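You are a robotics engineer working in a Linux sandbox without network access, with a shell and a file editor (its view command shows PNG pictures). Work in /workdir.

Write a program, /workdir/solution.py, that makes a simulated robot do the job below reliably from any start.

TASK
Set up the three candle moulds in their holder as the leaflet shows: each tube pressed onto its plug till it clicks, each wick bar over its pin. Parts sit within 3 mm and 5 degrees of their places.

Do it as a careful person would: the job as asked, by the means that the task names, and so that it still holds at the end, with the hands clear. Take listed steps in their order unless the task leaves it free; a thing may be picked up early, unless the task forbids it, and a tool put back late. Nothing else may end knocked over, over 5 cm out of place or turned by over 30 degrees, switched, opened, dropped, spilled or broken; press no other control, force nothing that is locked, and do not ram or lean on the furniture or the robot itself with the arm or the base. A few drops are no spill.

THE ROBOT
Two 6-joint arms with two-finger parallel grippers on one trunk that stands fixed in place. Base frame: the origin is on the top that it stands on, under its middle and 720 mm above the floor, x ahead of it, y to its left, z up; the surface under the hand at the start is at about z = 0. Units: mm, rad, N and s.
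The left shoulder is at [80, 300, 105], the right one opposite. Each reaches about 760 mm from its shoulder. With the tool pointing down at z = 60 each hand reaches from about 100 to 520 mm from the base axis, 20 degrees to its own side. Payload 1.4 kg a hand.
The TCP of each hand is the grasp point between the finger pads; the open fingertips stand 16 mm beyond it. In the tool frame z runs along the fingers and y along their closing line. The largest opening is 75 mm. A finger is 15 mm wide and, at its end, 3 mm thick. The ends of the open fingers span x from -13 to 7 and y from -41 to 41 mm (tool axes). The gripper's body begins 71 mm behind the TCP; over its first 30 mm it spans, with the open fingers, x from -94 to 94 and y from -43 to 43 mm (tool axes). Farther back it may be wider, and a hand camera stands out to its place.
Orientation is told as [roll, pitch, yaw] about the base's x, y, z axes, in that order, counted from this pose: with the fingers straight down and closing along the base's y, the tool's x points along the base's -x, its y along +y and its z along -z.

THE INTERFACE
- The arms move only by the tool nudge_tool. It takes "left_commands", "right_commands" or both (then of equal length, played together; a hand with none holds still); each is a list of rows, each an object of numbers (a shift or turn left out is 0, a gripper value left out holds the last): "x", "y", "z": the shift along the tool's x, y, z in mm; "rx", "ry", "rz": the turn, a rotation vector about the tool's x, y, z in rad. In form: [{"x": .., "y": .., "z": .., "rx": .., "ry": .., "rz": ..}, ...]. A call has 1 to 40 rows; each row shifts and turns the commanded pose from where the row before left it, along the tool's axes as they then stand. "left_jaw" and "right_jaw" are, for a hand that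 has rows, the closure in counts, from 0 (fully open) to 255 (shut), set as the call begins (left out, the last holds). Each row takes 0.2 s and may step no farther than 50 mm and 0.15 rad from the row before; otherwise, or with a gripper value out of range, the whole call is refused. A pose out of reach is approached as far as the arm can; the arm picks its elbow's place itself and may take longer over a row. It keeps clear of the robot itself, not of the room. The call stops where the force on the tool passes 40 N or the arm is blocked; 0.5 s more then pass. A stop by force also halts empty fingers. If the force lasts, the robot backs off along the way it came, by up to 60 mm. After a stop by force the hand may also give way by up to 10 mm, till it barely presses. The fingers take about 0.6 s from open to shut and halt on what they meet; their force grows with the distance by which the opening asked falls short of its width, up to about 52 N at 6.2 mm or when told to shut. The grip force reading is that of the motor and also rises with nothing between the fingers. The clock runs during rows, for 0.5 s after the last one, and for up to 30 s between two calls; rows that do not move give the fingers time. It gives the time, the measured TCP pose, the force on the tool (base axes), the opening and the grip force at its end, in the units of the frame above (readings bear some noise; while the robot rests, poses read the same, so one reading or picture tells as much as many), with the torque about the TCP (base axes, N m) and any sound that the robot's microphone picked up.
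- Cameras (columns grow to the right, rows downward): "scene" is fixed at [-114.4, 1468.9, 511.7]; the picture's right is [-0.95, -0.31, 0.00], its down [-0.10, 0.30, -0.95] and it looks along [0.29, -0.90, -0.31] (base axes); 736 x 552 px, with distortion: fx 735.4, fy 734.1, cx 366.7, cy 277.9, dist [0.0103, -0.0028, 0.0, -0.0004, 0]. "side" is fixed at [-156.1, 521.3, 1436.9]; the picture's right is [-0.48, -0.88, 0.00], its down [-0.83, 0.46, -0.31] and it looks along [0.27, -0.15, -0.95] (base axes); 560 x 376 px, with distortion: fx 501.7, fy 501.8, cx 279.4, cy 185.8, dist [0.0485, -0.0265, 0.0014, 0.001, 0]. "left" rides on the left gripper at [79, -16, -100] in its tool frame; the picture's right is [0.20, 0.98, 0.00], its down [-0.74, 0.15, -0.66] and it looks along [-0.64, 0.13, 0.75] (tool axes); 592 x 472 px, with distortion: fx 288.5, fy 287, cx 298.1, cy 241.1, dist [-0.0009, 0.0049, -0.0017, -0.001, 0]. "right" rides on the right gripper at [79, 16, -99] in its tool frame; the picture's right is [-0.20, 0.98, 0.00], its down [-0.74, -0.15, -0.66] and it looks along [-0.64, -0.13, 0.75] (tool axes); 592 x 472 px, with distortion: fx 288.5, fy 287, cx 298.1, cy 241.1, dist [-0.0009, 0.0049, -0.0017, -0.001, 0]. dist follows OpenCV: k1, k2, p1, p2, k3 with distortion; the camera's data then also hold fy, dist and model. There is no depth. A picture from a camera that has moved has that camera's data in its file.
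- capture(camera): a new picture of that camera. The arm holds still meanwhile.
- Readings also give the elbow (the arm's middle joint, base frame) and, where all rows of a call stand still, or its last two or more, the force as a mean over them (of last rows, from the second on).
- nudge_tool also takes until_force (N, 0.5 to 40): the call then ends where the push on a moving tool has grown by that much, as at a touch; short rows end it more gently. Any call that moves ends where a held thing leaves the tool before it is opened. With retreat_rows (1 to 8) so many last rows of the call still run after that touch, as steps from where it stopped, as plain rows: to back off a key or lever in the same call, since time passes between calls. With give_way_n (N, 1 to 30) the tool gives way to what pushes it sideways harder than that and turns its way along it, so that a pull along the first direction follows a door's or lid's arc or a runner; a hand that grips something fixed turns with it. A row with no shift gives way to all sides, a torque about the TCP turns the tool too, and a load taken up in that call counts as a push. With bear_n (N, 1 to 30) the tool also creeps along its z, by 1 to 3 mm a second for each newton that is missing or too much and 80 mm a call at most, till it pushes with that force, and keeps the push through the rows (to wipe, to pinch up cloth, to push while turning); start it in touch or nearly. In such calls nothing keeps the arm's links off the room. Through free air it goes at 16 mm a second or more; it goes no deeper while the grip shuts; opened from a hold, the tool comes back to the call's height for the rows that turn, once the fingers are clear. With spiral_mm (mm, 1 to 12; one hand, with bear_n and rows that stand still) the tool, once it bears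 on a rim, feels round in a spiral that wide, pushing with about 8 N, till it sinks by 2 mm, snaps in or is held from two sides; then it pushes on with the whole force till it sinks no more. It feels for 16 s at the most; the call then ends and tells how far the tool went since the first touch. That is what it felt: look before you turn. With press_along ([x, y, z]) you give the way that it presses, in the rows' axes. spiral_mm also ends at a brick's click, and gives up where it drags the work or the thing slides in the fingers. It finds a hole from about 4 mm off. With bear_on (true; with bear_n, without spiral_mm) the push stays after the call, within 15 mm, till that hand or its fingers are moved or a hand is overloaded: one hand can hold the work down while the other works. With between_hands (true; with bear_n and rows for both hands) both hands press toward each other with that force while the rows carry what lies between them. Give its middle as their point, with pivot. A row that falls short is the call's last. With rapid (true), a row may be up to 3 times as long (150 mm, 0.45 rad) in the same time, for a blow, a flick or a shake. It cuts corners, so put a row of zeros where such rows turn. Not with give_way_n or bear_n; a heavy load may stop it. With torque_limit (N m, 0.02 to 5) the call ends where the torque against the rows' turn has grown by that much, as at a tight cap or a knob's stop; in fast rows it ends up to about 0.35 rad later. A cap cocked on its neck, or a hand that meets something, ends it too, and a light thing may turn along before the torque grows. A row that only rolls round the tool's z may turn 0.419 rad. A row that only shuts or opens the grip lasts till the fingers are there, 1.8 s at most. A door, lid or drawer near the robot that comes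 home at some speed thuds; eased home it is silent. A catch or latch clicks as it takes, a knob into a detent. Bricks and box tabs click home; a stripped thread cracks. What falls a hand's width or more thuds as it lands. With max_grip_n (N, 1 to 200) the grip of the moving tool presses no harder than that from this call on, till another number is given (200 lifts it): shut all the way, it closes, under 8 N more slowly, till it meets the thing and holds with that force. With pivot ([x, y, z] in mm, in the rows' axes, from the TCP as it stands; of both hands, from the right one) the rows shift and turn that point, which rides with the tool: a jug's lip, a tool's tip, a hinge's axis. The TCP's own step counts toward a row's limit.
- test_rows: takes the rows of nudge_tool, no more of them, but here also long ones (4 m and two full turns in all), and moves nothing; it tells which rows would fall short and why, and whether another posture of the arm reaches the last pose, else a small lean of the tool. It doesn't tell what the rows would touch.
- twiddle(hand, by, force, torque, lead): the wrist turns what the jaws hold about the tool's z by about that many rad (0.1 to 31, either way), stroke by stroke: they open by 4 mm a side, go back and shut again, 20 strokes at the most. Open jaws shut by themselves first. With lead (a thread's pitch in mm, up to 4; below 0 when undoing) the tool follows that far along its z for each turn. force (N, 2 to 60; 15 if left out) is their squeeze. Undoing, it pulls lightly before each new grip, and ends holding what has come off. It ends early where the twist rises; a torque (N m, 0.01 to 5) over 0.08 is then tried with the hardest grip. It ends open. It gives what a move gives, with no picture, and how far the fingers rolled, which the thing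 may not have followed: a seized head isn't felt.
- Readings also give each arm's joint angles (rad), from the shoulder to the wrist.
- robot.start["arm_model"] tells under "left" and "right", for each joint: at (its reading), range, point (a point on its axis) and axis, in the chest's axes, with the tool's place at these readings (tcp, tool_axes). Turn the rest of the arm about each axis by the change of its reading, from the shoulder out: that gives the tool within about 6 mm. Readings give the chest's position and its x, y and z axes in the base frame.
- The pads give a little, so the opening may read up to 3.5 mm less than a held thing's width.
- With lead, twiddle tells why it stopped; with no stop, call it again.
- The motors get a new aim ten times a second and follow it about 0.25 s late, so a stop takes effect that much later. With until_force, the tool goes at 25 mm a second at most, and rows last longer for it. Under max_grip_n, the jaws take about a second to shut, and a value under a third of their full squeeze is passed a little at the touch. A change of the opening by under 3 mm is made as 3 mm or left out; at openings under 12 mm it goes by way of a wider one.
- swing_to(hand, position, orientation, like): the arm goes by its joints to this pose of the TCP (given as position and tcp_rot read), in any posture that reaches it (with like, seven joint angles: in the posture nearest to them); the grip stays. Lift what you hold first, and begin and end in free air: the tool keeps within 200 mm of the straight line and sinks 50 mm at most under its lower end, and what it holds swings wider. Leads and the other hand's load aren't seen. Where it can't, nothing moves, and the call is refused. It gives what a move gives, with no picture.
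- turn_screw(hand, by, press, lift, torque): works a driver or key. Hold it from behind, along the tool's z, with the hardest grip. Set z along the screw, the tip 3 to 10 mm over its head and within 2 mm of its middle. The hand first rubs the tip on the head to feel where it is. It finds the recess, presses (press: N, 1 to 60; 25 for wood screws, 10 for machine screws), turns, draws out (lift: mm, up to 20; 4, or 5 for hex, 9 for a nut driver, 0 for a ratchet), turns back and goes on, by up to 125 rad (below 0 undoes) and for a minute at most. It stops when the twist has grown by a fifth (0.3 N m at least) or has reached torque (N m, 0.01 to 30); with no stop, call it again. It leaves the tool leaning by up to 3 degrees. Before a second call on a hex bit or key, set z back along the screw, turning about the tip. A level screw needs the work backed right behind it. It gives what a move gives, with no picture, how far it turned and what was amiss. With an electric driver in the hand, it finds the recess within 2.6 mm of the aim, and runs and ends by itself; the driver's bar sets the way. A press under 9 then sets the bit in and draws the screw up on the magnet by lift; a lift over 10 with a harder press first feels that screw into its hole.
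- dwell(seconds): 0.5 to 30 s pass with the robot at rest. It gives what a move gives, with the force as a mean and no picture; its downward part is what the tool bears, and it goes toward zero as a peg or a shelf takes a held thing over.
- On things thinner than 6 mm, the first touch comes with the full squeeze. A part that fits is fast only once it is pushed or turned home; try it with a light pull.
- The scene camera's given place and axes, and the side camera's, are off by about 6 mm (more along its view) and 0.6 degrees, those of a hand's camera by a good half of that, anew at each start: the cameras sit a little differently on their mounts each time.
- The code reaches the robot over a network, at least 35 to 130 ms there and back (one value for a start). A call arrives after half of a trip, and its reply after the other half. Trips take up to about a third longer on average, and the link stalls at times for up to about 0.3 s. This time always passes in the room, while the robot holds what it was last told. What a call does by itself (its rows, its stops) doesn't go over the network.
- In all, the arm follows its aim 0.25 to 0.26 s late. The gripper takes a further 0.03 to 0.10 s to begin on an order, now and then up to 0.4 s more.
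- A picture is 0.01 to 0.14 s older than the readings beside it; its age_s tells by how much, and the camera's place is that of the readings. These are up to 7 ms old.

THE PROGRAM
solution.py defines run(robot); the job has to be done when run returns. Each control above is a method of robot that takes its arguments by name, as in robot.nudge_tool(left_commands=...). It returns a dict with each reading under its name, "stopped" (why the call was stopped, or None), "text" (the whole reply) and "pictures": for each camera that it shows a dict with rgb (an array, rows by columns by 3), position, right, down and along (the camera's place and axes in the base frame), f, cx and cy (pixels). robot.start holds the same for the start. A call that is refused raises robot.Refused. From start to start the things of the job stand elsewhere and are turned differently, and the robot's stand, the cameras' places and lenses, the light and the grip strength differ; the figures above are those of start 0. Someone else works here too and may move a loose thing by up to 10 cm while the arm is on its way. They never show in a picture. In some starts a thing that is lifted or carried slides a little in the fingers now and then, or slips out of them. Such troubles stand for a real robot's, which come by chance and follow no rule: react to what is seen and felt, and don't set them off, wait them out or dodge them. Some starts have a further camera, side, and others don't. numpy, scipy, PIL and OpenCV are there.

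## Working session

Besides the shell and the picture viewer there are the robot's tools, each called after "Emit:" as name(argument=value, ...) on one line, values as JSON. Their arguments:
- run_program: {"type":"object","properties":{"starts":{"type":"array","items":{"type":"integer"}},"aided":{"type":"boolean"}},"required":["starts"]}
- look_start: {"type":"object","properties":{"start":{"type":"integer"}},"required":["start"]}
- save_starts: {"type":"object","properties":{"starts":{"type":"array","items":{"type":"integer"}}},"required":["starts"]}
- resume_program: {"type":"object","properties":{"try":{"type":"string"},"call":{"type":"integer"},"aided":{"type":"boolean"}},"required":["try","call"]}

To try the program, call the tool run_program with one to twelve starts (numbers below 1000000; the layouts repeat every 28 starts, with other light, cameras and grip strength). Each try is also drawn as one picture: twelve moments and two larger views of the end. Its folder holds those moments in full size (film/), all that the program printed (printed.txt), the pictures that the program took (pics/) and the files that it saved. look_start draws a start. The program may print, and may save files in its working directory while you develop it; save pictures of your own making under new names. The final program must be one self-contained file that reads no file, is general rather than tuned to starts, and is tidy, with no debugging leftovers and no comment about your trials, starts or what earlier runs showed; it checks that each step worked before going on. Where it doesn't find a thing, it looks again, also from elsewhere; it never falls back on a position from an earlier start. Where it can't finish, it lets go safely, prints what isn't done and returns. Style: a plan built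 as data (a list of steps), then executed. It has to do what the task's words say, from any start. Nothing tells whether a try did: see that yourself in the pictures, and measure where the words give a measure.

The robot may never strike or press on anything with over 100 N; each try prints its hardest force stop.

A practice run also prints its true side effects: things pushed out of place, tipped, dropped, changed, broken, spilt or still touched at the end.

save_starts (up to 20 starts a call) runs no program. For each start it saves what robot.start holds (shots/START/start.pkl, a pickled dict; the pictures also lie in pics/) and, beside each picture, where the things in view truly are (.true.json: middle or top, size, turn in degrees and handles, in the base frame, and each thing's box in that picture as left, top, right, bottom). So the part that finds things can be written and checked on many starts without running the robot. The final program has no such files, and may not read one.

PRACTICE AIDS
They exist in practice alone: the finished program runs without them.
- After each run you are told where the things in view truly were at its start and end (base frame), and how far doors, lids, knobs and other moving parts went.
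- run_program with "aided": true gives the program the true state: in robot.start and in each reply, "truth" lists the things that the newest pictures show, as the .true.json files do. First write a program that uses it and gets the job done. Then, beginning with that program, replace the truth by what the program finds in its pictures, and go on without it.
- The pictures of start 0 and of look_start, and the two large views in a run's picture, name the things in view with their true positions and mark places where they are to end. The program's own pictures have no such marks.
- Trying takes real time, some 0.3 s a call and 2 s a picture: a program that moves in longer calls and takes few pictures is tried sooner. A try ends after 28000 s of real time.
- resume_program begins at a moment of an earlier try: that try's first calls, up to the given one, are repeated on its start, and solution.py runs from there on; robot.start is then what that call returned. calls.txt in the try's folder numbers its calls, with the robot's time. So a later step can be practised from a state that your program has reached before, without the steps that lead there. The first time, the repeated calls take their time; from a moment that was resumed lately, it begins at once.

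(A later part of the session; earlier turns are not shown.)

```bash
cd /workdir; cat src/d_vision.py
```

```text
# ---------------------------------------------------------------- seeing

Fit = namedtuple('Fit', 'pose support count information')
MAP_STEP = 4.
MAP_X, MAP_Y = np.arange(-400, 1000, MAP_STEP), np.arange(-1000, 1000, MAP_STEP)
MAP = np.stack(np.meshgrid(MAP_X, MAP_Y), -1)


def ramp(value, low, high):
    return np.clip((value - low) / (high - low), 0, 1)


def camera_pose(picture):
    pose = shift(*picture['position'])
    pose[:3, :3] = Rotation.from_matrix(np.transpose([picture[k] for k in ('right', 'down', 'along')])).as_matrix()
    return pose


def sample(image, pixels, outside=cv2.BORDER_CONSTANT):
    return cv2.remap(image, pixels.astype(np.float32), None, cv2.INTER_LINEAR, borderMode=outside)


class Shot:
    """A picture with its camera's pose.  In free, the pixels that show the robot are cleared."""
    arm = None

    def __init__(self, picture, pose):
        self.rgb, self.pose = picture['rgb'], pose
        self.focal = np.array([picture['f'], picture.get('fy', picture['f'])])
        self.centre = np.array([picture['cx'], picture['cy']])
        self.distortion = np.array(picture.get('dist', [0.] * 5))
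        self.free = np.ones(self.rgb.shape[:2], np.uint8)
        self.free[:3] = 0
        self.colours = self.tell_colours()

    def place(self):
        """Sets a hand camera's pose and the gripper's shadow in its picture from the arm's calibration."""
        self.pose = self.arm.camera(self.read)
        self.tool = self.pose @ inverse(self.arm.mount)
        self.free = self.unobstructed
        self.free = self.without([apply(self.tool, hull) for hull in gripper_hulls(self.opening)], 3)

    def project(self, points):
        """Pixels of points in the base frame; those behind the camera land far outside the picture."""
        local = (points - self.pose[:3, 3]) @ self.pose[:3, :3]
        x, y = np.moveaxis(np.clip(local[..., :2] / np.maximum(local[..., 2:], 1e-3), -100, 100), -1, 0)
        k1, k2, p1, p2, k3 = self.distortion
        r = np.minimum(x * x + y * y, 2)
        gain = 1 + r * (k1 + r * (k2 + r * k3))
        u, v = np.clip(x, -1.5, 1.5), np.clip(y, -1.5, 1.5)
        return np.stack([x * gain + 2 * p1 * u * v + p2 * (r + 2 * u * u),
                         y * gain + 2 * p2 * u * v + p1 * (r + 2 * v * v)], -1) * self.focal + self.centre

    def ray(self, pixel):
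        return self.pose[:3, :3] @ np.append((pixel - self.centre) / self.focal, 1)

    def pixel_size(self, points):
        return length(points - self.pose[:3, 3]) / self.focal[0]

    def shows(self, points):
        return sample(self.free, self.project(points)[None])[0] > 0

    def tell_colours(self):
        """How well each pixel matches each colour (0 to 255), judged against the table's green."""
        red, green, blue = cv2.split(np.log(cv2.GaussianBlur(self.rgb.astype(np.float32), (0, 0), 1.) + 8))
        tints = np.dstack([red - green, blue - green, green])
        seen = sample(tints, self.project(np.dstack([MAP, 0 * MAP[..., 0]])[::2, ::2])).reshape(-1, 3)
        seen = np.vstack([seen[(seen[:, 0] < -.03) & (seen[:, 1] < -.1) & (seen[:, 1] > -.42)], [(-.16, -.25, 4.8)] * 30])
        u, v, light = np.moveaxis(tints - np.median(seen, 0).astype(np.float32), -1, 0)
        is_red = ramp(u + .5 * v, .55, .8)
        warm = ramp(u - .6 * v, .22, .34) * ramp(u, .13, .25)
        off_table = ramp(u + .4 * v, .08, .17)
        pale = np.log(cv2.GaussianBlur(self.rgb[..., ::2].mean(2, dtype=np.float32), (0, 0), .6) + 12)
        ridge = cv2.morphologyEx(pale, cv2.MORPH_TOPHAT, cv2.getStructuringElement(cv2.MORPH_ELLIPSE, (9, 9)))
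        shares = [(1 - off_table) * (1 - warm) * ramp(v, -.3, -.2), is_red, warm * (1 - is_red),
                  off_table * (1 - warm) * ramp(light, -.75, -.45), ramp(cv2.dilate(ridge, np.ones((3, 3))), .1, .3)]
        return [(255 * share).astype(np.uint8) for share in shares]

    def outline(self, points):
        return cv2.convexHull(self.project(points).astype(np.float32))[:, 0]

    def without(self, hulls, margin):
        """A copy of free in which these convex shapes are cleared as well, with a margin in pixels."""
        free = self.free.copy()
        for points in hulls:
            depth = (points - self.pose[:3, 3]) @ self.pose[:3, Z] - 12
            ahead = depth > 0
            if ahead.any():
                share = depth[ahead, None] / (depth[ahead, None] - depth[~ahead])
                cuts = points[ahead, None] + share[..., None] * (points[~ahead] - points[ahead, None])
                polygon = np.round(self.outline(np.vstack([points[ahead], cuts.reshape(-1, 3)]))).astype(np.int32)
                cv2.fillConvexPoly(free, polygon, 0)
                cv2.polylines(free, [polygon], True, 0, 2 * margin + 1)
        return free

    def find_edges(self, samples, reach, slide=0):
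        """Looks across each edge sample for a step in colour.  Gives which have one, its pixel and the normal.

        With slide, all samples are first moved together by up to so many pixels, to where they meet the most steps.
        """
        pixels = self.project(samples)
        along = unit(pixels[:, 1] - pixels[:, 0])
        normal, pixels = along @ [[0, 1], [-1, 0]], pixels[:, 0]
        offsets = np.arange(-reach - slide - 1.5, reach + slide + 1.6, .5)
        lines = pixels[:, None] + offsets[:, None] * normal[:, None]
        image = self.rgb.astype(np.float32)
        profile = sum(sample(image, lines + k * along[:, None], cv2.BORDER_REPLICATE) for k in (-1.6, -.5, .5, 1.6)) / 4
        profile = profile @ np.array([[1, 1, 1], [6, -6, 0], [0, 4.5, -4.5]]).T / 3 / (profile.mean((1, 2)) + 12)[:, None, None]
        profile = (profile[:, :-2] + 2 * profile[:, 1:-1] + profile[:, 2:]) / 4
        step, offsets = length(profile[:, 3:] - profile[:, :-3]), offsets[3:-4] + .25
        before, at, after = step[:, :-2], step[:, 1:-1], step[:, 2:]
        moves = np.array([move for move in itertools.product(range(-slide, slide + 1), repeat=2) if length(move) <= slide])
        columns = np.clip(np.round(2 * (normal @ moves.T - offsets[0])).astype(int), 0, len(offsets) - 1)
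        votes = np.take_along_axis(np.tanh(at / .3), columns, 1).sum(0) * (1 - .1 * length(moves) / (slide + 1))
        away = (offsets - (normal @ moves[np.argmax(votes)])[:, None]) / reach
        peaks = at * (at >= before) * (at > after) * (np.abs(away) < 1)
        best = np.arange(len(at)), np.argmax(np.minimum(peaks, .3) * np.exp(-.5 * away ** 2), 1)
        offset = offsets[best[1]] + .25 * np.clip((before - after)[best] / np.minimum((before + after - 2 * at)[best], -1e-6), -1, 1)
        found = peaks[best] > .07
        return found, (pixels + offset[:, None] * normal)[found], normal[found]

    def visible_edges(self, thing, pose, others):
        """The samples of a thing's edges, in its own frame, that nothing hides."""
        eye = self.pose[:3, 3]
        samples = thing.edges(apply(inverse(pose), eye[None])[0])
        points = apply(pose, samples[:, 0])
        clear = self.shows(points)
        if self.arm:
            size = self.rgb.shape[1::-1]
            clear |= (apply(inverse(self.tool), points)[:, X] > 9) & (length(points - self.tool[:3, 3]) < 70) & np.all(
                np.abs(self.project(points) - np.divide(size, 2)) < np.divide(size, 2) - 4, 1)
        travel = np.r_[.4, 1, 2, 3.5, 5.5, np.arange(8, 230, 6.)]
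        sight = points[:, None] + travel[:, None] * unit(eye - points)[:, None]
        within = travel < length(eye - points)[:, None]
        for solids, margin in ((thing.solids_at(pose), -.04), (others, np.where(travel < 12, -.04, 1.5))):
            for solid in solids:
                clear &= ~np.any((solid.distance(sight) < margin) & within, 1)
        return samples[clear]

    def fit(self, thing, pose, spread, others=(), frame=None, reaches=(5, 3, 2, 2), slide=0):
        """Moves a thing onto its edges in the picture.

        It may leave the given pose by about spread, along and about the axes of frame.
        """
        frame = shift(*pose[:3, 3]) if frame is None else frame
        inner, motion = inverse(frame) @ pose, np.zeros(6)
        for reach, slide in zip(reaches, [slide] + [0] * len(reaches)):
            samples = self.visible_edges(thing, pose, others)
            if len(samples) < 12:
                return Fit(pose, 0, 0, None)
            found, pixels, normal = self.find_edges(apply(pose, samples), reach, slide)
            points = apply(inner, samples[found, 0])

            def residual(x):
                return np.sum((self.project(apply(frame @ twist(x), points)) - pixels) * normal, 1) / .6

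            motion, information = least_squares(residual, motion, np.array(spread, float), reach / 2.5 + slide)
            pose = frame @ twist(motion) @ inner
        count = np.sum(np.abs(residual(motion)) < 1.4)
        return Fit(pose, count / len(samples), count, information)

    def best_fit(self, thing, pose, spread, others, frame, tries):
        """Fits from the given pose and, as long as no fit is good, from others round it."""
        best = self.fit(thing, pose, spread, others, frame, (2, 3, 2, 2), slide=12)
        for motion in np.random.default_rng(0).normal(size=(tries, 6)) * spread * np.linspace(1, 4, tries)[:, None]:
            if best.support > .77:
                break
            fit = self.fit(thing, frame @ twist(motion) @ inverse(frame) @ pose, spread, others, frame, (2, 3, 2, 2), slide=12)
            if fit.support * fit.count > 1.12 * best.support * best.count:
                best = fit
        return best

    def overlap(self, thing, poses, free, reach=0):
        """Slides each pose level by up to reach (mm) to where its silhouette best fills a patch of its colour.

        Gives the best overlap (0 to 1) and its pose.
        """
        if thing.shows_rim_only(poses[0]):
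            return self.rim_overlap(thing, poses[0], free, reach)
        hull, best = thing.hull(), (0., poses[0])
        colour = self.colours[thing.colour] * free
        for pose in poses:
            points = apply(pose, hull)
            middle = points.mean(0)
            polygon, size = self.outline(points), self.pixel_size(middle)
            if np.ptp(polygon, axis=0).max() > 900:
                continue
            band, slack = int(np.clip(11 / size, 4, 14)), int(reach / size)
            corner = np.floor(polygon.min(0)).astype(int) - band
            inside = np.zeros(np.ceil(polygon.max(0) - corner + band + 1).astype(int)[::-1], np.uint8)
            cv2.fillConvexPoly(inside, np.round(16 * (polygon - corner)).astype(np.int32), 1, shift=4)
            around = cv2.dilate(inside, np.ones((2 * band + 1,) * 2))
            move, extent = np.c_[np.eye(2), slack - corner], tuple(np.add(inside.shape[::-1], 2 * slack))
            patch, window = (cv2.warpAffine(image, move, extent) for image in (colour, free))
            hit, near, seen = (cv2.matchTemplate(a, b, cv2.TM_CCORR) for a, b in ((patch, inside), (patch, around), (window, inside)))
            score = hit / (255 * (.75 * seen + .25 * inside.sum()) + near - hit + 1)
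            row, column = np.unravel_index(np.argmax(score), score.shape)
            if score[row, column] > best[0]:
                rays = [self.ray(self.project(middle) + offset) for offset in ((0, 0), (column - slack, row - slack))]
                old, new = (ray * (middle[Z] - self.pose[Z, 3]) / min(ray[Z], -.05) for ray in rays)
                best = float(score[row, column]), shift(*(new - old)[:2]) @ pose
        return best

    def rim_overlap(self, tube, pose, free, reach):
        """Like overlap, for the glint on the rim of a standing tube."""
        rim, beside = rim_pattern(tube, 1.)
        steps = np.arange(-(len(rim) // 2) - int(reach), len(rim) // 2 + int(reach) + 1.)
        pixels = self.project(pose[:3, 3] + np.dstack(np.meshgrid(steps, steps, tube.half)))
        glint, window = (sample(image, pixels).astype(np.float32) for image in (self.colours[GLINT] * free, free))
        hit, near, seen = (cv2.matchTemplate(a, b, cv2.TM_CCORR) for a, b in ((glint, rim), (glint, beside), (window, rim)))
        score = (hit - .7 * near) / (255 * (.75 * seen + .25))
        row, column = np.unravel_index(np.argmax(score), score.shape)
        return float(score[row, column]), shift(column - int(reach), row - int(reach)) @ pose


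def rim_pattern(tube, step):
    """Weights for a tube's rim, and for the bands beside it, on a grid with this step."""
    steps = step * np.arange(-int((tube.tube_radius + 9) / step), int((tube.tube_radius + 9) / step) + 1)
    away = np.abs(np.hypot(steps, steps[:, None]) - tube.tube_radius + TUBE_WALL / 2)
    return [(band / band.sum()).astype(np.float32) for band in (ramp(away, step, 0), (away > 6) & (away < 9.5))]


def colour_map(shots, colour, height, frees=None):
    """From above: the share of the shots that show this colour at this height, and how well they see the place."""
    points = np.dstack([MAP, np.full(MAP.shape[:2], height)])
    votes = weights = np.zeros(MAP.shape[:2])
    for shot, free in zip(shots, frees or [shot.free for shot in shots]):
        pixels, size = shot.project(points), shot.pixel_size(points)
        weight = sample(free, pixels) * np.clip((shot.pose[Z, 3] - height) / (size * shot.focal[0]), 0, 1) / np.maximum(size, 1.2) ** 2
        votes, weights = votes + weight * sample(shot.colours[colour], pixels) / 255, weights + weight
    return (votes / (weights + .004)).astype(np.float32), weights


def best_place(shots, probes, headings):
    """Finds a big thing.  Each probe gives a colour, a height, a weight and a rectangle in the thing's frame."""
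    maps = {key: colour_map(shots, *key)[0] for key in {probe[:2] for probe in probes}}
    cells, best = np.stack(np.meshgrid(*[np.arange(-70, 71) * MAP_STEP] * 2), -1), (-np.inf, None)
    for heading in headings:
        local, kernels = cells @ turn(Z, heading)[:2, :2], dict.fromkeys(maps, 0)
        for colour, height, weight, low, high in probes:
            inside = np.all((local >= low) & (local <= high), -1)
            kernels[colour, height] += weight * inside / inside.sum()
        score = sum(cv2.filter2D(maps[key], -1, kernels[key], borderType=cv2.BORDER_CONSTANT) for key in maps)
        cell = np.unravel_index(np.argmax(score), score.shape)
        if score[cell] > best[0]:
            best = score[cell], shift(*MAP[cell]) @ turn(Z, heading)
    return best


HOLDER_PROBES = [(WOOD, 18, 2.2, (-135, -45), (135, 45)), (WOOD, 18, -2.6, (-175, -85), (175, 85)),
                 (TABLE, 18, .5, (-135, 60), (135, 100)), (TABLE, 18, .5, (-135, -100), (135, -60))]
LEAFLET_PROBES = [(TABLE, 0, .3, (-210, -130), (210, -106))] + [
    probe for z in (25, 135, 240) for y in [-96 + z / np.tan(Leaflet.slope)]
    for probe in ((GREY, z, .25, (-205, y - 4), (205, y + 4)),
                  (GREY, z, -.06, (-260, y - 4), (-220, y + 4)), (GREY, z, -.06, (220, y - 4), (260, y + 4)))]
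```

```bash
cd /workdir; cat src/e_arm.py src/f_scene.py
```

```text
# ---------------------------------------------------------------- moving an arm

LEVERS = np.array([450., 450., 400., 260., 220., 130.])  # about how far the hand moves for a radian of each joint
SAG = np.array([0, .06, .085, .3, .65, .35]) * DEG  # how far a joint bends for each N m
PLAY = np.array([.14, .1, .1, .2, .2, .25]) * DEG
PERCH = np.array([0, -24, 97, 81, 90, 0]) * DEG
MOUNT_SPREAD = np.r_[2.5, 2.5, 5.5, [.4 * DEG] * 3]
ERROR_SPREAD = np.r_[np.array([.6, .6, .7, 2.5, 2.5, 4]) * DEG, SAG / 3 + 1e-6, MOUNT_SPREAD, 1.5, 1.5, 1.5, .004, .006, 1e-6]
STANCE = np.array([0, 0, 1.5, 0, -.5 * DEG, 0])  # how the arms stand off their readings on average


class Arm:
    """An arm whose true joint angles and camera mount differ from the readings by errors that are calibrated.

    errors holds six joint offsets, six corrections of SAG, the camera's twist on its mount and the twist of the
    whole arm about the place of its TCP at the start, where the readings are nearly true.
    """

    def __init__(self, robot, name):
        self.robot, self.name, self.side = robot, name, SIDES[name]
        self.lag = np.array([-FRICTION, FRICTION])
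        self.held, self.held_width, self.heard = None, 0., ''
        self.note(robot.start)
        self.aim = self.first = self.read
        self.home_swing, self.is_home = self.read[0], True
        self.calibrate(np.zeros(len(ERROR_SPREAD)))

    def note(self, reply):
        pose = shift(*reply[f'{self.name}_position'])
        pose[:3, :3] = Rotation.from_euler('xyz', reply[f'{self.name}_tcp_rot']).as_matrix()
        self.read = joints_for(self.side, pose @ DOWN)
        self.opening = reply[f'{self.name}_opening']
        self.force = np.array(reply[f'{self.name}_ft_force'])

    def calibrate(self, errors):
        self.errors, self.mount = errors, camera_mount(self.side) @ twist(errors[12:18])
        read, true = links(self.side, np.array([self.first, self.true_joints(self.first)]))[5][:, :3, 3]
        self.base = shift(*read) @ twist(STANCE + errors[18:]) @ shift(*-true)

    def true_joints(self, read):
        return read + self.errors[:6] + (SAG + self.errors[6:12]) * weight_torques(self.side, read)

    def read_joints(self, true):
        read = true - self.errors[:6]
        for _ in range(2):
            read = read + true - self.true_joints(read)
        return read

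    def frames(self, joints):
        return [self.base @ frame for frame in links(self.side, joints)]

    def joints_for(self, tool):
        return joints_for(self.side, inverse(self.base) @ tool)

    def camera(self, read):
        return self.frames(self.true_joints(read))[5] @ self.mount

    @property
    def joints(self):
        return self.true_joints(self.read)

    def perch(self, swing):
        """A posture with the hand held high, close over the arm's foot."""
        return self.true_joints(PERCH + np.multiply.outer(swing, np.eye(6)[0]))

    @property
    def home(self):
        return self.perch(self.home_swing)

    @property
    def tool(self):
        return self.frames(self.joints)[5]

    @property
    def has_dropped(self):
        return self.held is not None and self.opening < self.held_width / 3

    def solids(self, joints):
        frames = self.frames(joints)
        return [solid.at(frames[link]) for link, solid in LINK_BOXES]

    def slack(self, joints):
        """How far postures stay from the joints' limits and from a stretched elbow; negative if out of reach."""
        read = joints - self.errors[:6]
        return np.nan_to_num(np.minimum(np.minimum(read - JOINT_LOW, JOINT_HIGH - read).min(-1),
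                                        (joints[..., 2] - .45) / 2), nan=-1)

    def send(self, aims, **options):
        """Leads the motors' aim through these postures, one row for each."""
        for first in range(0, len(aims), 40):
            batch = np.vstack([self.aim, aims[first:first + 40]])
            poses = links(self.side, batch)[5]
            rows = [dict(zip(('x', 'y', 'z', 'rx', 'ry', 'rz'), step)) for step in untwist(inverse(poses[:-1]) @ poses[1:]).tolist()]
            reply = self.robot.nudge_tool(**{f'{self.name}_commands': rows}, **options)
            self.note(reply)
            self.heard += str(reply.get('heard', ''))
            stopped = reply['stopped'] or ('out of reach' in reply['text'] and 'out of reach')
            self.aim = self.read if stopped else batch[-1]
            if self.has_dropped:
                raise Trouble(f'the {self.held.name} has slipped out of the fingers')
            if stopped:
                raise Trouble(f'the {self.name} arm was stopped: {stopped}')

    def paced(self, postures, pace):
        """Spaces postures along a way: about pace mm a row, with an easy start and end."""
        steps = untwist(inverse(links(self.side, postures[:-1])[5]) @ links(self.side, postures[1:])[5])
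        rows = np.r_[0, np.cumsum(np.maximum(length(steps[:, :3]) / pace, length(steps[:, 3:]) / min(.1, pace / 220)))]
        gaps = np.ones(int(np.ceil(rows[-1] + 1.7)))
        gaps[[0, -1]] = .3
        gaps[[1, -2]] *= .85
        marks = np.cumsum(gaps) / gaps.sum() * rows[-1]
        return np.transpose([np.interp(marks, rows, column) for column in postures.T])

    def follow(self, legs, pace=32., learn=True):
        """Goes along ways in joint space, aiming ahead by what friction makes each joint trail."""
        anchor, lead, heading, aims = self.read, self.aim - self.read, np.zeros(6, int), []
        for target in self.read_joints(np.vstack([self.paced(leg, pace) for leg in legs])):
            moving = np.abs(target - anchor) > .03 * DEG
            heading = np.where(moving, np.sign(target - anchor).astype(int), heading)
            lead = np.where(moving, self.lag[np.maximum(heading, 0), range(6)], lead)
            anchor = np.where(moving, target, anchor)
            aims.append(target + lead)
        self.send(np.array(aims + aims[-1:]))
        for joint in np.flatnonzero(heading * learn):
            trail, way = (self.aim - self.read)[joint], max(heading[joint], 0)
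            if abs(trail - heading[joint] * FRICTION[joint]) < FRICTION[joint] + .5 * DEG:
                self.lag[way, joint] += .6 * (trail - self.lag[way, joint])

    def go_straight(self, pose, pace=12., learn=True):
        way = self.joints_for(between(self.tool, pose, np.linspace(0, 1, 13)))
        if np.isnan(way).any():
            raise NoWay(f'the {self.name} arm cannot reach there')
        self.follow([way], pace, learn)

    def settle(self, pose, tolerance, point=np.eye(4)):
        """Goes to a pose nearby until a point that rides with the tool is within the tolerance."""
        for _ in range(3):
            if apart(self.tool @ point, pose @ point) < tolerance:
                break
            self.go_straight(pose, 8.)

    def set_jaws(self, opening):
        counts = int(round(255 * (1 - np.clip(opening / WIDEST, 0, 1))))
        self.send(np.tile(self.aim, (5, 1)), **{f'{self.name}_jaw': counts})


# ---------------------------------------------------------------- what is where, and the ways between

class Scene:
    """The things as last seen.  Until all parts are found, the room that the tallest could fill is avoided."""

    def __init__(self, robot):
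        self.robot, self.random = robot, np.random.default_rng(1)
        self.arms = [Arm(robot, name) for name in SIDES]
        self.holder, self.leaflet, self.table, self.walls = Holder(), Leaflet(), None, []
        self.lenses = {}
        self.plugs = [Plug(mould, self.holder) for mould in MOULDS]
        self.tubes = [Tube(plug) for plug in self.plugs]
        self.bars = [Bar(plug, tube) for plug, tube in zip(self.plugs, self.tubes)]
        self.parts = self.plugs + self.tubes + self.bars

    def things(self, skip=()):
        return [thing for thing in [self.holder, self.leaflet] + self.parts
                if thing.pose is not None and thing not in skip and all(thing is not arm.held for arm in self.arms)]

    def solids(self, skip=()):
        return [solid for thing in self.things(skip) for solid in thing.solids_at()]

    def missing(self):
        return [part for part in self.parts if part.pose is None]

    def seat(self, part):
        return self.holder.pose @ part.seat

    @contextlib.contextmanager
    def supposing(self, poses):
        """For a while, these things have these poses."""
        actual = {thing: thing.pose for thing in poses}
        try:
            for thing in poses:
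                thing.pose = poses[thing]
            yield
        finally:
            for thing in poses:
                thing.pose = actual[thing]

    def foreseeing(self, part):
        """For a while, the scene is as it will be when this part's turn comes."""
        return self.supposing({each: self.seat(each) for each in self.parts[:self.parts.index(part)]})

    def other(self, arm):
        return self.arms[self.arms[0] is arm]

    def clearance(self, arm, joints, opening, load=None, skip=()):
        """For each posture, the room that the arm and its load (spheres in the tool's frame) have to spare.

        Things in skip do not count, and the other arm is taken to be at home.
        """
        frames, other = arm.frames(joints), self.other(arm)
        fixed = [(solid, 0) for solid in self.walls] + [(solid, 10) for solid in MAST + arm_foot(other.side)]
        fixed += [(solid, 40) for solid in other.solids(other.home)]
        foot, floor = [(solid, 8) for solid in arm_foot(arm.side)], box((-3e3, -3e3, -1e3), (3e3, 3e3, 0))
        wide = [(solid, 6) for solid in self.solids(skip) + [floor]]
        close = [(solid, 0) for solid, _ in wide]
        groups = [(frames[1], LINK_SPHERES[1], wide[:-1]), (frames[2], LINK_SPHERES[2], wide + foot),
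                  (frames[3], LINK_SPHERES[3], wide + foot), (frames[5], hand_spheres(arm.side), wide + foot),
                  (frames[5], finger_spheres(opening), close + foot)]
        if load is not None:
            groups.append((frames[5], load, close + foot))
        room = np.full(len(joints), 50.)
        for frame, spheres, solids in groups:
            narrow(room, frame, spheres, solids + fixed)
            if frame is frames[5]:
                narrow(room, inverse(frames[1]) @ frame, spheres, [(LINK_BOXES[0][1], 14)])
        return room

    def headroom(self, arm, joints):
        """For each posture, how far the arm stays above the height that missing parts may reach."""
        heights = [np.ptp(np.vstack([solid.corners() for solid in part.solids])[:, Z]) for part in self.missing()]
        if not heights:
            return np.full(len(joints), 1e3)
        frames = arm.frames(joints)
        groups = [(2, LINK_SPHERES[2]), (3, LINK_SPHERES[3]), (5, hand_spheres(arm.side)), (5, finger_spheres(WIDEST)[::3])]
        return np.min([(apply(frames[link], spheres[:, :3])[..., Z] - spheres[:, 3]).min(1)
                       for link, spheres in groups], 0) - max(heights) - 8

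    def postures(self, arm, count):
        """Random postures with the hand pointing downward or outward."""
        low, high = np.array([[-80, -45, 30, -10, 50, -112], [95, 55, 140, 70, 130, 112]]) * DEG
        joints = self.random.uniform(low, high, (count, 6))
        joints[:, 3] = np.pi - joints[:, 1] - joints[:, 2] - joints[:, 3]
        return joints[arm.slack(joints) > 3 * DEG]

    def waypoints(self, arm, ends, count):
        """Postures for a road map: above the ends, near them, between them and anywhere."""
        noise = self.random.normal(size=(count, 6)) * self.random.uniform(20, 170, (count, 1)) / LEVERS
        along = np.clip(self.random.uniform(-.4, 1.4, (count, 1)), 0, 1)
        lifted = arm.joints_for((shift(z=[[30], [60], [100], [150]]) @ arm.frames(ends)[5]).reshape(-1, 4, 4))
        nodes = np.vstack([along * ends[0] + (1 - along) * ends[1] + noise, self.postures(arm, count // 4)])
        nodes = np.vstack([lifted, self.random.permutation(nodes)])
        return nodes[arm.slack(nodes) > 2 * DEG]

    def route(self, arm, goal, load):
        """Legs in joint space from the arm's posture to the goal, on a lazily checked road map."""
        ends = np.array([arm.joints, goal])

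        def rooms(joints):
            return np.array([self.clearance(arm, joints, arm.opening, load), self.headroom(arm, joints)])

        def is_free(joints):
            """Where an end has little room, the way has to gain room as it leaves that end."""
            gain = np.multiply.outer([margin / 150, margin / 45], length((joints[:, None] - ends) * LEVERS))
            return np.all(rooms(joints) > np.minimum((at_ends[:, None] + gain).min(2), margin), 0)

        def leg(a, b):
            return np.linspace(a, b, int(length((b - a) * LEVERS) / 12) + 3)

        def shortened(stops):
            last = next(k for k in range(len(stops) - 1, 0, -1) if k == 1 or is_free(leg(stops[0], stops[k])).all())
            return [leg(stops[0], stops[last])] + (shortened(stops[last:]) if last < len(stops) - 1 else [])

        at_ends = rooms(ends) - 1.5
        for count, margin in ((150, 18), (500, 12), (900, 7)):
            if is_free(leg(*ends)).all():
                return [leg(*ends)]
            nodes = self.waypoints(arm, ends, 3 * count)
            nodes = np.vstack([ends, nodes[is_free(nodes)][:count]])
            cost, checked = length((nodes[:, None] - nodes) * LEVERS) ** 2 + 1e4, set()
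            for _ in range(count // 2):
                previous = dijkstra(cost, indices=1, return_predecessors=True)[1]
                stops = [0]
                while stops[-1] > 1 or len(stops) == 1:
                    stops.append(previous[stops[-1]])
                if stops[-1] < 0:
                    break
                for a, b in zip(stops, stops[1:]):
                    if (a, b) not in checked and not is_free(leg(nodes[a], nodes[b])).all():
                        cost[a, b] = cost[b, a] = 0
                    checked.add((a, b))
                if cost[stops[:-1], stops[1:]].all():
                    return shortened(nodes[stops])
        raise NoWay(f'there is no free way for the {arm.name} arm')

    def travel(self, arm, goal):
        """Only one arm is away from home at a time."""
        self.send_home(self.other(arm))
        legs = self.route(arm, goal, None if arm.held is None else arm.held.spheres(arm.held.grip))
        arm.is_home = False
        arm.follow(legs)

    def send_home(self, arm):
        if not arm.is_home:
            self.travel(arm, arm.home)
            arm.is_home = True

    def shoot(self, camera):
        """Takes a picture with a fixed camera, or with an arm's."""
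        arm = camera if isinstance(camera, Arm) else None
        name = arm.name if arm else camera
        picture = self.robot.capture(camera=name)['pictures'][name]
        shot = Shot(picture, arm.camera(arm.read) if arm else camera_pose(picture))
        solids = MAST + [solid for each in self.arms
                         for solid in arm_foot(each.side) + each.solids(each.joints)[:2 if each is arm else None]]
        shot.unobstructed = shot.without([solid.corners() for solid in solids], 5)
        shot.free = shot.unobstructed
        if arm:
            shot.arm, shot.read, shot.opening = arm, arm.read, arm.opening
            shot.place()
            self.lenses[arm] = shot
        return shot

    def unhidden(self, shot, skip=()):
        """The pixels of a shot that show neither the robot nor a known thing."""
        return shot.without([apply(thing.pose, thing.hull()) for thing in self.things(skip)], 2)

    def view(self, arm, joints, points, near=420.):
        """For each posture, how well the hand's camera would see each of these points (0 to 1)."""
        lens = copy.copy(self.lenses[arm])
        lens.unobstructed, lens.opening = np.pad(np.ones(np.subtract(lens.free.shape, 24), np.uint8), 12), WIDEST
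        lens.place()
        cameras = arm.frames(joints)[5] @ arm.mount
        offsets = points - cameras[:, None, :3, 3]
        seen = sample(lens.free, lens.project(apply(lens.pose @ inverse(cameras), points)))
        return seen * ramp(length(offsets), near + 340, near) * ramp(-unit(offsets)[..., Z], .35, .65)

    def in_sight(self, arm, joints, point, skip):
        """For each posture, whether nothing stands between the hand's camera and the point."""
        eyes = (arm.frames(joints)[5] @ arm.mount)[:, None, :3, 3]
        lines = point + np.linspace(.1, 1, 16)[:, None] * (eyes - point)
        return np.min([solid.distance(lines) for solid in self.solids(skip) + MAST + arm_foot(1) + arm_foot(-1)], (0, 2)) > 6
```

```bash
cd /workdir; cat src/g_survey.py src/h_survey.py
```

```text
# ---------------------------------------------------------------- calibrating the arms

Sighting = namedtuple('Sighting', 'in_camera whitening')
LOOSE = np.array([25, 25, 20, .08, .08, .08])


class Calibration:
    """The fingers show how each hand's camera is mounted, and the holder shows how each arm is bent."""

    def __init__(self, scene):
        self.scene, self.mounts, self.sightings = scene, {}, {}

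    def count(self, arm):
        return sum(shot.arm is arm for shot in self.sightings)

    def fit_mount(self, arm, shots):
        """Fits the outline of the fingers to the arm's pictures."""
        tools = [shot.tool for shot in shots]
        outlines = [apply(tool, finger_outline(shot.opening)) for shot, tool in zip(shots, tools)]
        brightness = [np.log(cv2.GaussianBlur(shot.rgb, (0, 0), 1).mean(2, dtype=np.float32) + 12) for shot in shots]

        def mount(motion):
            for shot, tool in zip(shots, tools):
                shot.pose = tool @ camera_mount(arm.side) @ twist(motion)

        def contrast(offset):
            mount(np.r_[offset, 0, 0, 0])
            total = 0
            for shot, outline, image in zip(shots, outlines, brightness):
                pixels = shot.project(outline)
                across = 2 * unit(pixels[:, 1] - pixels[:, 0]) @ [[0, 1], [-1, 0]]
                total += np.minimum(np.abs(np.diff(sample(image, pixels[:, 0] + [across, -across]), axis=0)), .5).sum()
            return total

        def residual(motion):
            mount(motion)
            return np.concatenate([np.sum((shot.project(outline[found, 0]) - pixels) * normal, 1)
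                                   for shot, outline, (found, pixels, normal) in zip(shots, outlines, edges)]) / .6

        sideways = np.arange(-9, 9.1, 1.5)
        motion = np.r_[max(itertools.product(sideways, sideways, range(-18, 19, 4)), key=contrast), 0, 0, 0]
        for reach in (5, 3, 2):
            mount(motion)
            edges = [shot.find_edges(outline, reach) for shot, outline in zip(shots, outlines)]
            motion, information = least_squares(residual, motion, MOUNT_SPREAD, reach / 2.5)
        self.mounts[arm] = motion, np.linalg.cholesky(information / len(shots) + 1e-6 * np.eye(6)).T
        arm.calibrate(np.r_[arm.errors[:12], motion, arm.errors[18:]])
        for shot in shots:
            shot.place()

    def sight_holder(self, shot):
        """Fits the holder in a hand's picture and, if it fits well, calibrates anew."""
        scene, holder = self.scene, self.scene.holder
        shot.place()
        if shot.shows(apply(holder.pose, holder.edges(None)[:, 0])).mean() < .5:
            return
        pose, starts = holder.pose, [holder.pose]
        for spread in (1, .4, .2) if self.count(shot.arm) < 4 else (.3,):
            wobble = scene.random.normal(size=(30, 6)) * [0, 0, 14, .05, .05, .05] * spread
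            overlap, pose = shot.overlap(holder, np.r_[[pose], pose @ twist(wobble)], shot.free, 90 * spread)
            starts.append(pose)
        flips = [np.eye(4)] + ([] if self.sightings else [shift(-10) @ turn(Z, np.pi)])
        fit, flip = max(((shot.fit(holder, start @ flip, LOOSE, scene.solids([holder]), reaches=(8, 5, 3, 2, 2)), flip)
                         for start in starts for flip in flips), key=lambda each: each[0].count)
        if overlap < .6 or fit.support < .65 or fit.count < 110:
            return
        holder.pose = holder.pose @ flip
        origins, axes = joint_axes(shot.arm.side, shot.arm.frames(shot.read))
        play = np.c_[np.cross(axes, fit.pose[:3, 3] - origins), axes].T * PLAY
        covariance = inverse(fit.information + np.diag(LOOSE ** -2.)) + play @ play.T + np.diag([.04] * 3 + [1e-7] * 3)
        self.sightings[shot] = Sighting(inverse(shot.pose) @ fit.pose, inverse(np.linalg.cholesky(covariance)))
        self.solve()

    def misses(self, arm):
        """For each of an arm's sightings, how far it is from the holder's pose, in standard deviations."""
        shots = [shot for shot in self.sightings if shot.arm is arm]
        if not shots:
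            return {}
        pose = self.scene.holder.pose
        seen = arm.camera(np.array([shot.read for shot in shots])) @ [self.sightings[shot].in_camera for shot in shots]
        offsets = np.c_[seen[:, :3, 3] - pose[:3, 3], untwist(seen @ inverse(pose))[:, 3:]]
        return {shot: self.sightings[shot].whitening @ offset for shot, offset in zip(shots, offsets)}

    def solve(self):
        """Solves for both arms' errors and the holder's place, so that all sightings agree."""
        arms, holder = self.scene.arms, self.scene.holder
        before = holder.pose

        def residual(x):
            holder.pose, rows = shift(x[0], x[1]) @ before @ turn(Z, x[2]), []
            for arm, errors in zip(arms, x[3:].reshape(2, -1)):
                arm.calibrate(errors)
                motion, whitening = self.mounts[arm]
                rows += [whitening @ (errors[12:18] - motion), *self.misses(arm).values()]
            return np.concatenate(rows)

        x = np.r_[0, 0, 0, arms[0].errors, arms[1].errors]
        for softness in (30, 2.5):
            x = least_squares(residual, x, np.r_[60, 60, .2, ERROR_SPREAD, ERROR_SPREAD], softness, 2)[0]
        residual(x)

    def review(self, arm):
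        """Fits anew the sightings that disagree with the rest, and drops those that still do."""
        for again in (True, False):
            for shot, miss in self.misses(arm).items():
                if length(miss) > 7:
                    del self.sightings[shot]
                    self.solve()
                    if again:
                        self.sight_holder(shot)


# ---------------------------------------------------------------- finding things

Find = namedtuple('Find', 'score part pose')
ON_TABLE = np.array([12, 12, 2, .01, .01, .2])


class Survey:
    """Takes pictures from wherever they are needed, and finds the things in them."""

    def __init__(self, scene):
        self.scene, self.calibration, self.shots, self.clue = scene, Calibration(scene), [], None

    def shots_of(self, *arms):
        return [shot for shot in self.shots if shot.arm in arms]

    def look_from(self, arm, joints):
        self.scene.travel(arm, joints)
        if arm.opening < WIDEST - 3:
            arm.set_jaws(WIDEST)
        self.shots.append(self.scene.shoot(arm))
        return self.shots[-1]

    def look_from_best(self, arm, joints, worth):
        """Looks from the worthiest of these postures that the arm can get to."""
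        for index in np.argsort(-worth)[:6]:
            with contextlib.suppress(NoWay):
                return self.look_from(arm, joints[index])
        raise NoWay(f'the {arm.name} hand finds no place to look from')

    def rise(self, arm):
        """Straight up, clear of any pin between the fingers, and then back over the arm's own foot."""
        start, heading = arm.tool, turn(Z, -arm.side * arm.read[0])
        high = shift(z=225 - start[Z, 3]) @ start
        high[:3, :3] = (heading @ turn(Y, -22 * DEG) @ inverse(heading) @ start)[:3, :3]
        arm.go_straight(high, 25.)
        arm.go_straight(arm.frames(arm.home)[5], 30.)

    def choose_home(self, arm):
        """A perch that is swung as far outward as the room allows."""
        swings = np.arange(-60, 31, 10) * DEG
        arm.home_swing, arm.is_home = swings[np.argmax(self.scene.clearance(arm, arm.perch(swings), arm.opening) > 30)], False

    def find_furniture(self):
        """Places the holder, the leaflet, the table and, beyond its long edges, walls to keep away from."""
        scene = self.scene
        for shot in self.shots_of(*scene.arms):
            shot.place()
        if not self.calibration.sightings:
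            score, pose = best_place(self.shots, HOLDER_PROBES, np.arange(0, 180, 5) * DEG)
            scene.holder.pose = pose if score > 1 else None
        score, pose = best_place(self.shots, LEAFLET_PROBES, np.arange(0, 360, 5) * DEG)
        scene.leaflet.pose = pose if score > .6 else None
        if scene.holder.pose is not None:
            table = (colour_map(self.shots, TABLE, 0.)[0] > .6).astype(np.uint8)
            patches = cv2.connectedComponents(cv2.morphologyEx(table, cv2.MORPH_OPEN, np.ones((9, 9))))[1]
            cells = MAP[patches == 1 + np.argmax(np.bincount(patches.ravel())[1:])]
            low, high = np.percentile((cells - scene.holder.pose[:2, 3]) @ scene.holder.pose[:2, :2], [.3, 99.7], axis=0)
            scene.table = box((*low, -50), (*high, 0)).at(scene.holder.pose)
            scene.walls = [box((-2e3, y, -1e3), (2e3, y + 500, 2e3)).at(scene.holder.pose) for y in (low[Y] - 530, high[Y] + 30)]

    def study_holder(self, arm):
        """Calibrates an arm on the holder, seen from postures that differ as much as they can."""
        scene, calibration = self.scene, self.calibration
        for shot in self.shots_of(arm):
            calibration.sight_holder(shot)
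        for _ in range(14):
            if calibration.count(arm) >= 6:
                calibration.review(arm)
            if calibration.count(arm) >= 6:
                return
            joints = self.lookouts(arm)
            seen = scene.view(arm, joints, apply(scene.holder.pose, scene.holder.edges(None)[::8, 0])).mean(1)
            used = np.array([shot.read for shot in self.shots_of(arm)])
            novelty = length((joints[:, None] - used) * [1, 1, 1, 1, 1.2, .5]).min(1)
            calibration.sight_holder(self.look_from_best(arm, joints, seen ** 4 * novelty))
        raise Trouble(f'the {arm.name} hand does not see the holder well enough')

    def lookouts(self, arm):
        scene = self.scene
        joints = scene.postures(arm, 2500)
        joints = joints[(joints[:, 1] < 30 * DEG) & (arm.frames(joints)[5][:, Z, 3] > 190)]
        return joints[np.minimum(scene.clearance(arm, joints, WIDEST), scene.headroom(arm, joints)) > 25]

    def look_further(self):
        """Looks at those parts of the table within reach that the shots show least, above all near the clue."""
        scene, shots = self.scene, self.shots_of(*self.scene.arms)
        cells = np.dstack([MAP, 0 * MAP[..., 0]])[::8, ::8].reshape(-1, 3)
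        reach = np.min([length(cells - ARM_BASE * (1, side, 0)) for side in SIDES.values()], 0)
        gaps = np.min([solid.distance(cells) for solid in scene.solids() + MAST + arm_foot(1) + arm_foot(-1)], 0)
        wanted = (scene.table.distance(cells) < 1) & (reach < 780) & (cells[:, X] > -200) & (gaps > 15)
        seen = colour_map(shots, TABLE, 0., [scene.unhidden(shot) for shot in shots])[1][::8, ::8].ravel()
        interest = 1 if self.clue is None else .05 + np.exp(-(length((cells - self.clue)[:, :2]) / 160) ** 2)
        need = (np.exp(-seen / .2) * interest)[wanted]
        offers = []
        for arm in scene.arms:
            joints = self.lookouts(arm)
            offers.append((arm, joints, scene.view(arm, joints, cells[wanted]) @ need * (.7 if arm.is_home else 1)))
        return self.look_from_best(*max(offers, key=lambda offer: offer[2].max()))

    def peaks(self, share):
        """Places on the table where a map is highest."""
        peaks = (share > .3) & (share == cv2.dilate(share, np.ones((9, 9))))
        places = MAP[peaks][np.argsort(-share[peaks])]
        return places[self.scene.table.distance(np.c_[places, 0 * places[:, 0]]) < 1][:14]

    def seeds(self, shots, frees):
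        """Places where the shots agree on what may be a missing part, each with the parts that it could be."""
        scene = self.scene
        for parts, height in ((scene.plugs, 12), (scene.tubes, 28), (scene.bars, 13)):
            if any(part.pose is None for part in parts):
                share = cv2.GaussianBlur(colour_map(shots, parts[0].colour, height, frees)[0], (0, 0), 1.2)
                yield from ((place, parts) for place in self.peaks(share))
        for tube in scene.tubes:
            if tube.pose is None:
                pattern = np.subtract(*rim_pattern(tube, MAP_STEP))
                share = cv2.filter2D(colour_map(shots, GLINT, 2 * tube.half, frees)[0], -1, 1.5 * pattern)
                yield from ((place, scene.tubes) for place in self.peaks(share)[:3])

    def identify(self, part, place, shots, frees, skip=()):
        """The best pose of a part near a place, for each of the ways in which it may rest."""
        point = np.r_[place, 15]
        around = point + np.r_[[(0, 0, 0)], ring(25, 0, 8)[:, 0]]
        worth = [sample(free, shot.project(around)[None]).mean() ** 2 / max(shot.pixel_size(point), .6)
                 for shot, free in zip(shots, frees)]
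        views = [(shots[k], frees[k], worth[k]) for k in np.argsort(worth)[::-1][:3] if worth[k] > .15 * max(worth)]
        finds = []
        for rest in part.rests if views else ():
            poses = shift(*place) @ turn(Z, np.arange(0, 180, 12 if part.shows_heading(rest) else 180) * DEG) @ rest
            shot, free, _ = views[0]
            score, pose = shot.overlap(part, poses, free, 35)
            if score > .35:
                fit = shot.fit(part, pose, ON_TABLE, self.scene.solids([part, *skip]), reaches=(4, 3, 2))
                scores = [shot.overlap(part, [fit.pose], free, 6)[0] for shot, free, _ in views]
                score = .7 * np.average(scores, weights=[view[2] for view in views]) + .3 * fit.support
                finds.append(Find(score, part, part.rested(fit.pose)))
        return finds

    def find_parts(self, shots):
        """Gives each missing part the pose that suits it best, as long as no better claim lies there."""
        scene = self.scene
        frees = [scene.unhidden(shot) for shot in shots]
        finds = [find for place, parts in self.seeds(shots, frees) for part in parts if not part.is_seated
                 for find in self.identify(part, place, shots, frees) if part.pose is None or not part.shows_rim_only(find.pose)]
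        self.finds = finds  #DBG
        claimed = []
        for score, part, pose in sorted(finds, key=lambda find: -find.score):
            if score > .6 and not any(part.colour == other.part.colour and apart(pose, other.pose) < 35 for other in claimed):
                claimed.append(Find(score, part, pose))
                if part.pose is None:
                    part.pose = pose

    def lose(self, part, clue, *shots):
        """A part is gone, perhaps to near this point.  Only these shots and later ones can tell where it is."""
        part.pose, part.is_seated, self.clue, self.shots = None, False, clue, list(shots)

    def search(self):
        """Finds the missing parts in the hands' shots, and takes more shots until it has them all."""
        scene = self.scene
        for _ in range(14):
            if scene.missing() and self.shots_of(*scene.arms):
                self.find_parts(self.shots_of(*scene.arms))
            if not scene.missing():
                return
            print('   missing', [part.name for part in scene.missing()])  #DBG
            self.look_further()
        self.shots = []
        raise Trouble(f'not found: {", ".join(part.name for part in scene.missing())}')

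    def look_at(self, part, arm, joints):
        """Looks at a part from a posture close to this one, other than the one that the arm is in."""
        scene = self.scene
        noise = scene.random.normal(size=(1500, 6)) * scene.random.uniform(10, 110, (1500, 1)) / LEVERS
        noise = noise[(arm.slack(joints + noise) > 4 * DEG) & (arm.frames(joints + noise)[5][:, Z, 3] > 110)]
        noise = noise[scene.clearance(arm, joints + noise, WIDEST) > 22]
        joints, points = joints + noise, apply(part.pose, part.hull())
        if not len(joints):
            joints, noise = self.lookouts(arm), np.zeros(6)
        worth = scene.view(arm, joints, points[::3], 220.).mean(1) ** 3 * scene.in_sight(arm, joints, points.mean(0), [part])
        worth *= 2 + scene.view(arm, joints, points.mean(0) + ring(90, 0, 12)[:, 0]).mean(1) - length(noise * LEVERS) / 400
        return self.look_from_best(arm, joints, worth * ramp(length((joints - arm.joints) * LEVERS), 0, 80))

    def inspect(self, part, arm, joints):
        """Makes sure of a part on the table.  If it is gone, or is not what it seemed, it is sought."""
        scene, last = self.scene, part.pose
        shot = self.look_at(part, arm, joints)
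        kin = [other for other in scene.parts if other.colour == part.colour and not other.is_seated]
        finds = [find for other in kin for find in self.identify(other, last[:2, 3], [shot], [scene.unhidden(shot, [part])], [part])
                 if other is part or not other.shows_rim_only(find.pose)]
        best = max(finds, key=lambda find: find.score, default=Find(0, part, last))
        print('    inspect', part.name, [(f.part.name, round(float(f.score), 2)) for f in finds], best.pose[:2, 3] - last[:2, 3])  #DBG
        self.lose(part, (best.part.pose if best.score > .62 else last)[:3, 3], shot)
        if best.score > .62:
            best.part.pose = best.pose
        self.search()

    def raise_hands(self):
        scene = self.scene
        for arm in scene.arms:
            self.shots.append(scene.shoot(arm))
            self.rise(arm)
        self.shots += [scene.shoot(name) for name in scene.robot.start['pictures'] if name not in SIDES]

    def look_round(self):
        """Looks about from over the arms' feet, where nothing can stand, until the furniture is found."""
        scene = self.scene
        for swings, wrist in (((70, 35, 0), 0), ((52, 18), -20), ((80, 45, 10), 15)):
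            for arm in scene.arms:
                for swing in swings:
                    self.look_from(arm, arm.perch(swing * DEG) + wrist * DEG * np.eye(6)[3])
                scene.send_home(arm)
                self.calibration.fit_mount(arm, self.shots_of(arm))
            self.find_furniture()
            if scene.holder.pose is not None and scene.leaflet.pose is not None:
                break
        if scene.holder.pose is None:
            raise Trouble('the holder is not found')
        for arm in scene.arms:
            self.choose_home(arm)
            scene.send_home(arm)

    def survey_table(self):
        self.find_furniture()
        for _ in range(4):
            self.look_further()
        self.find_furniture()
        self.search()
```

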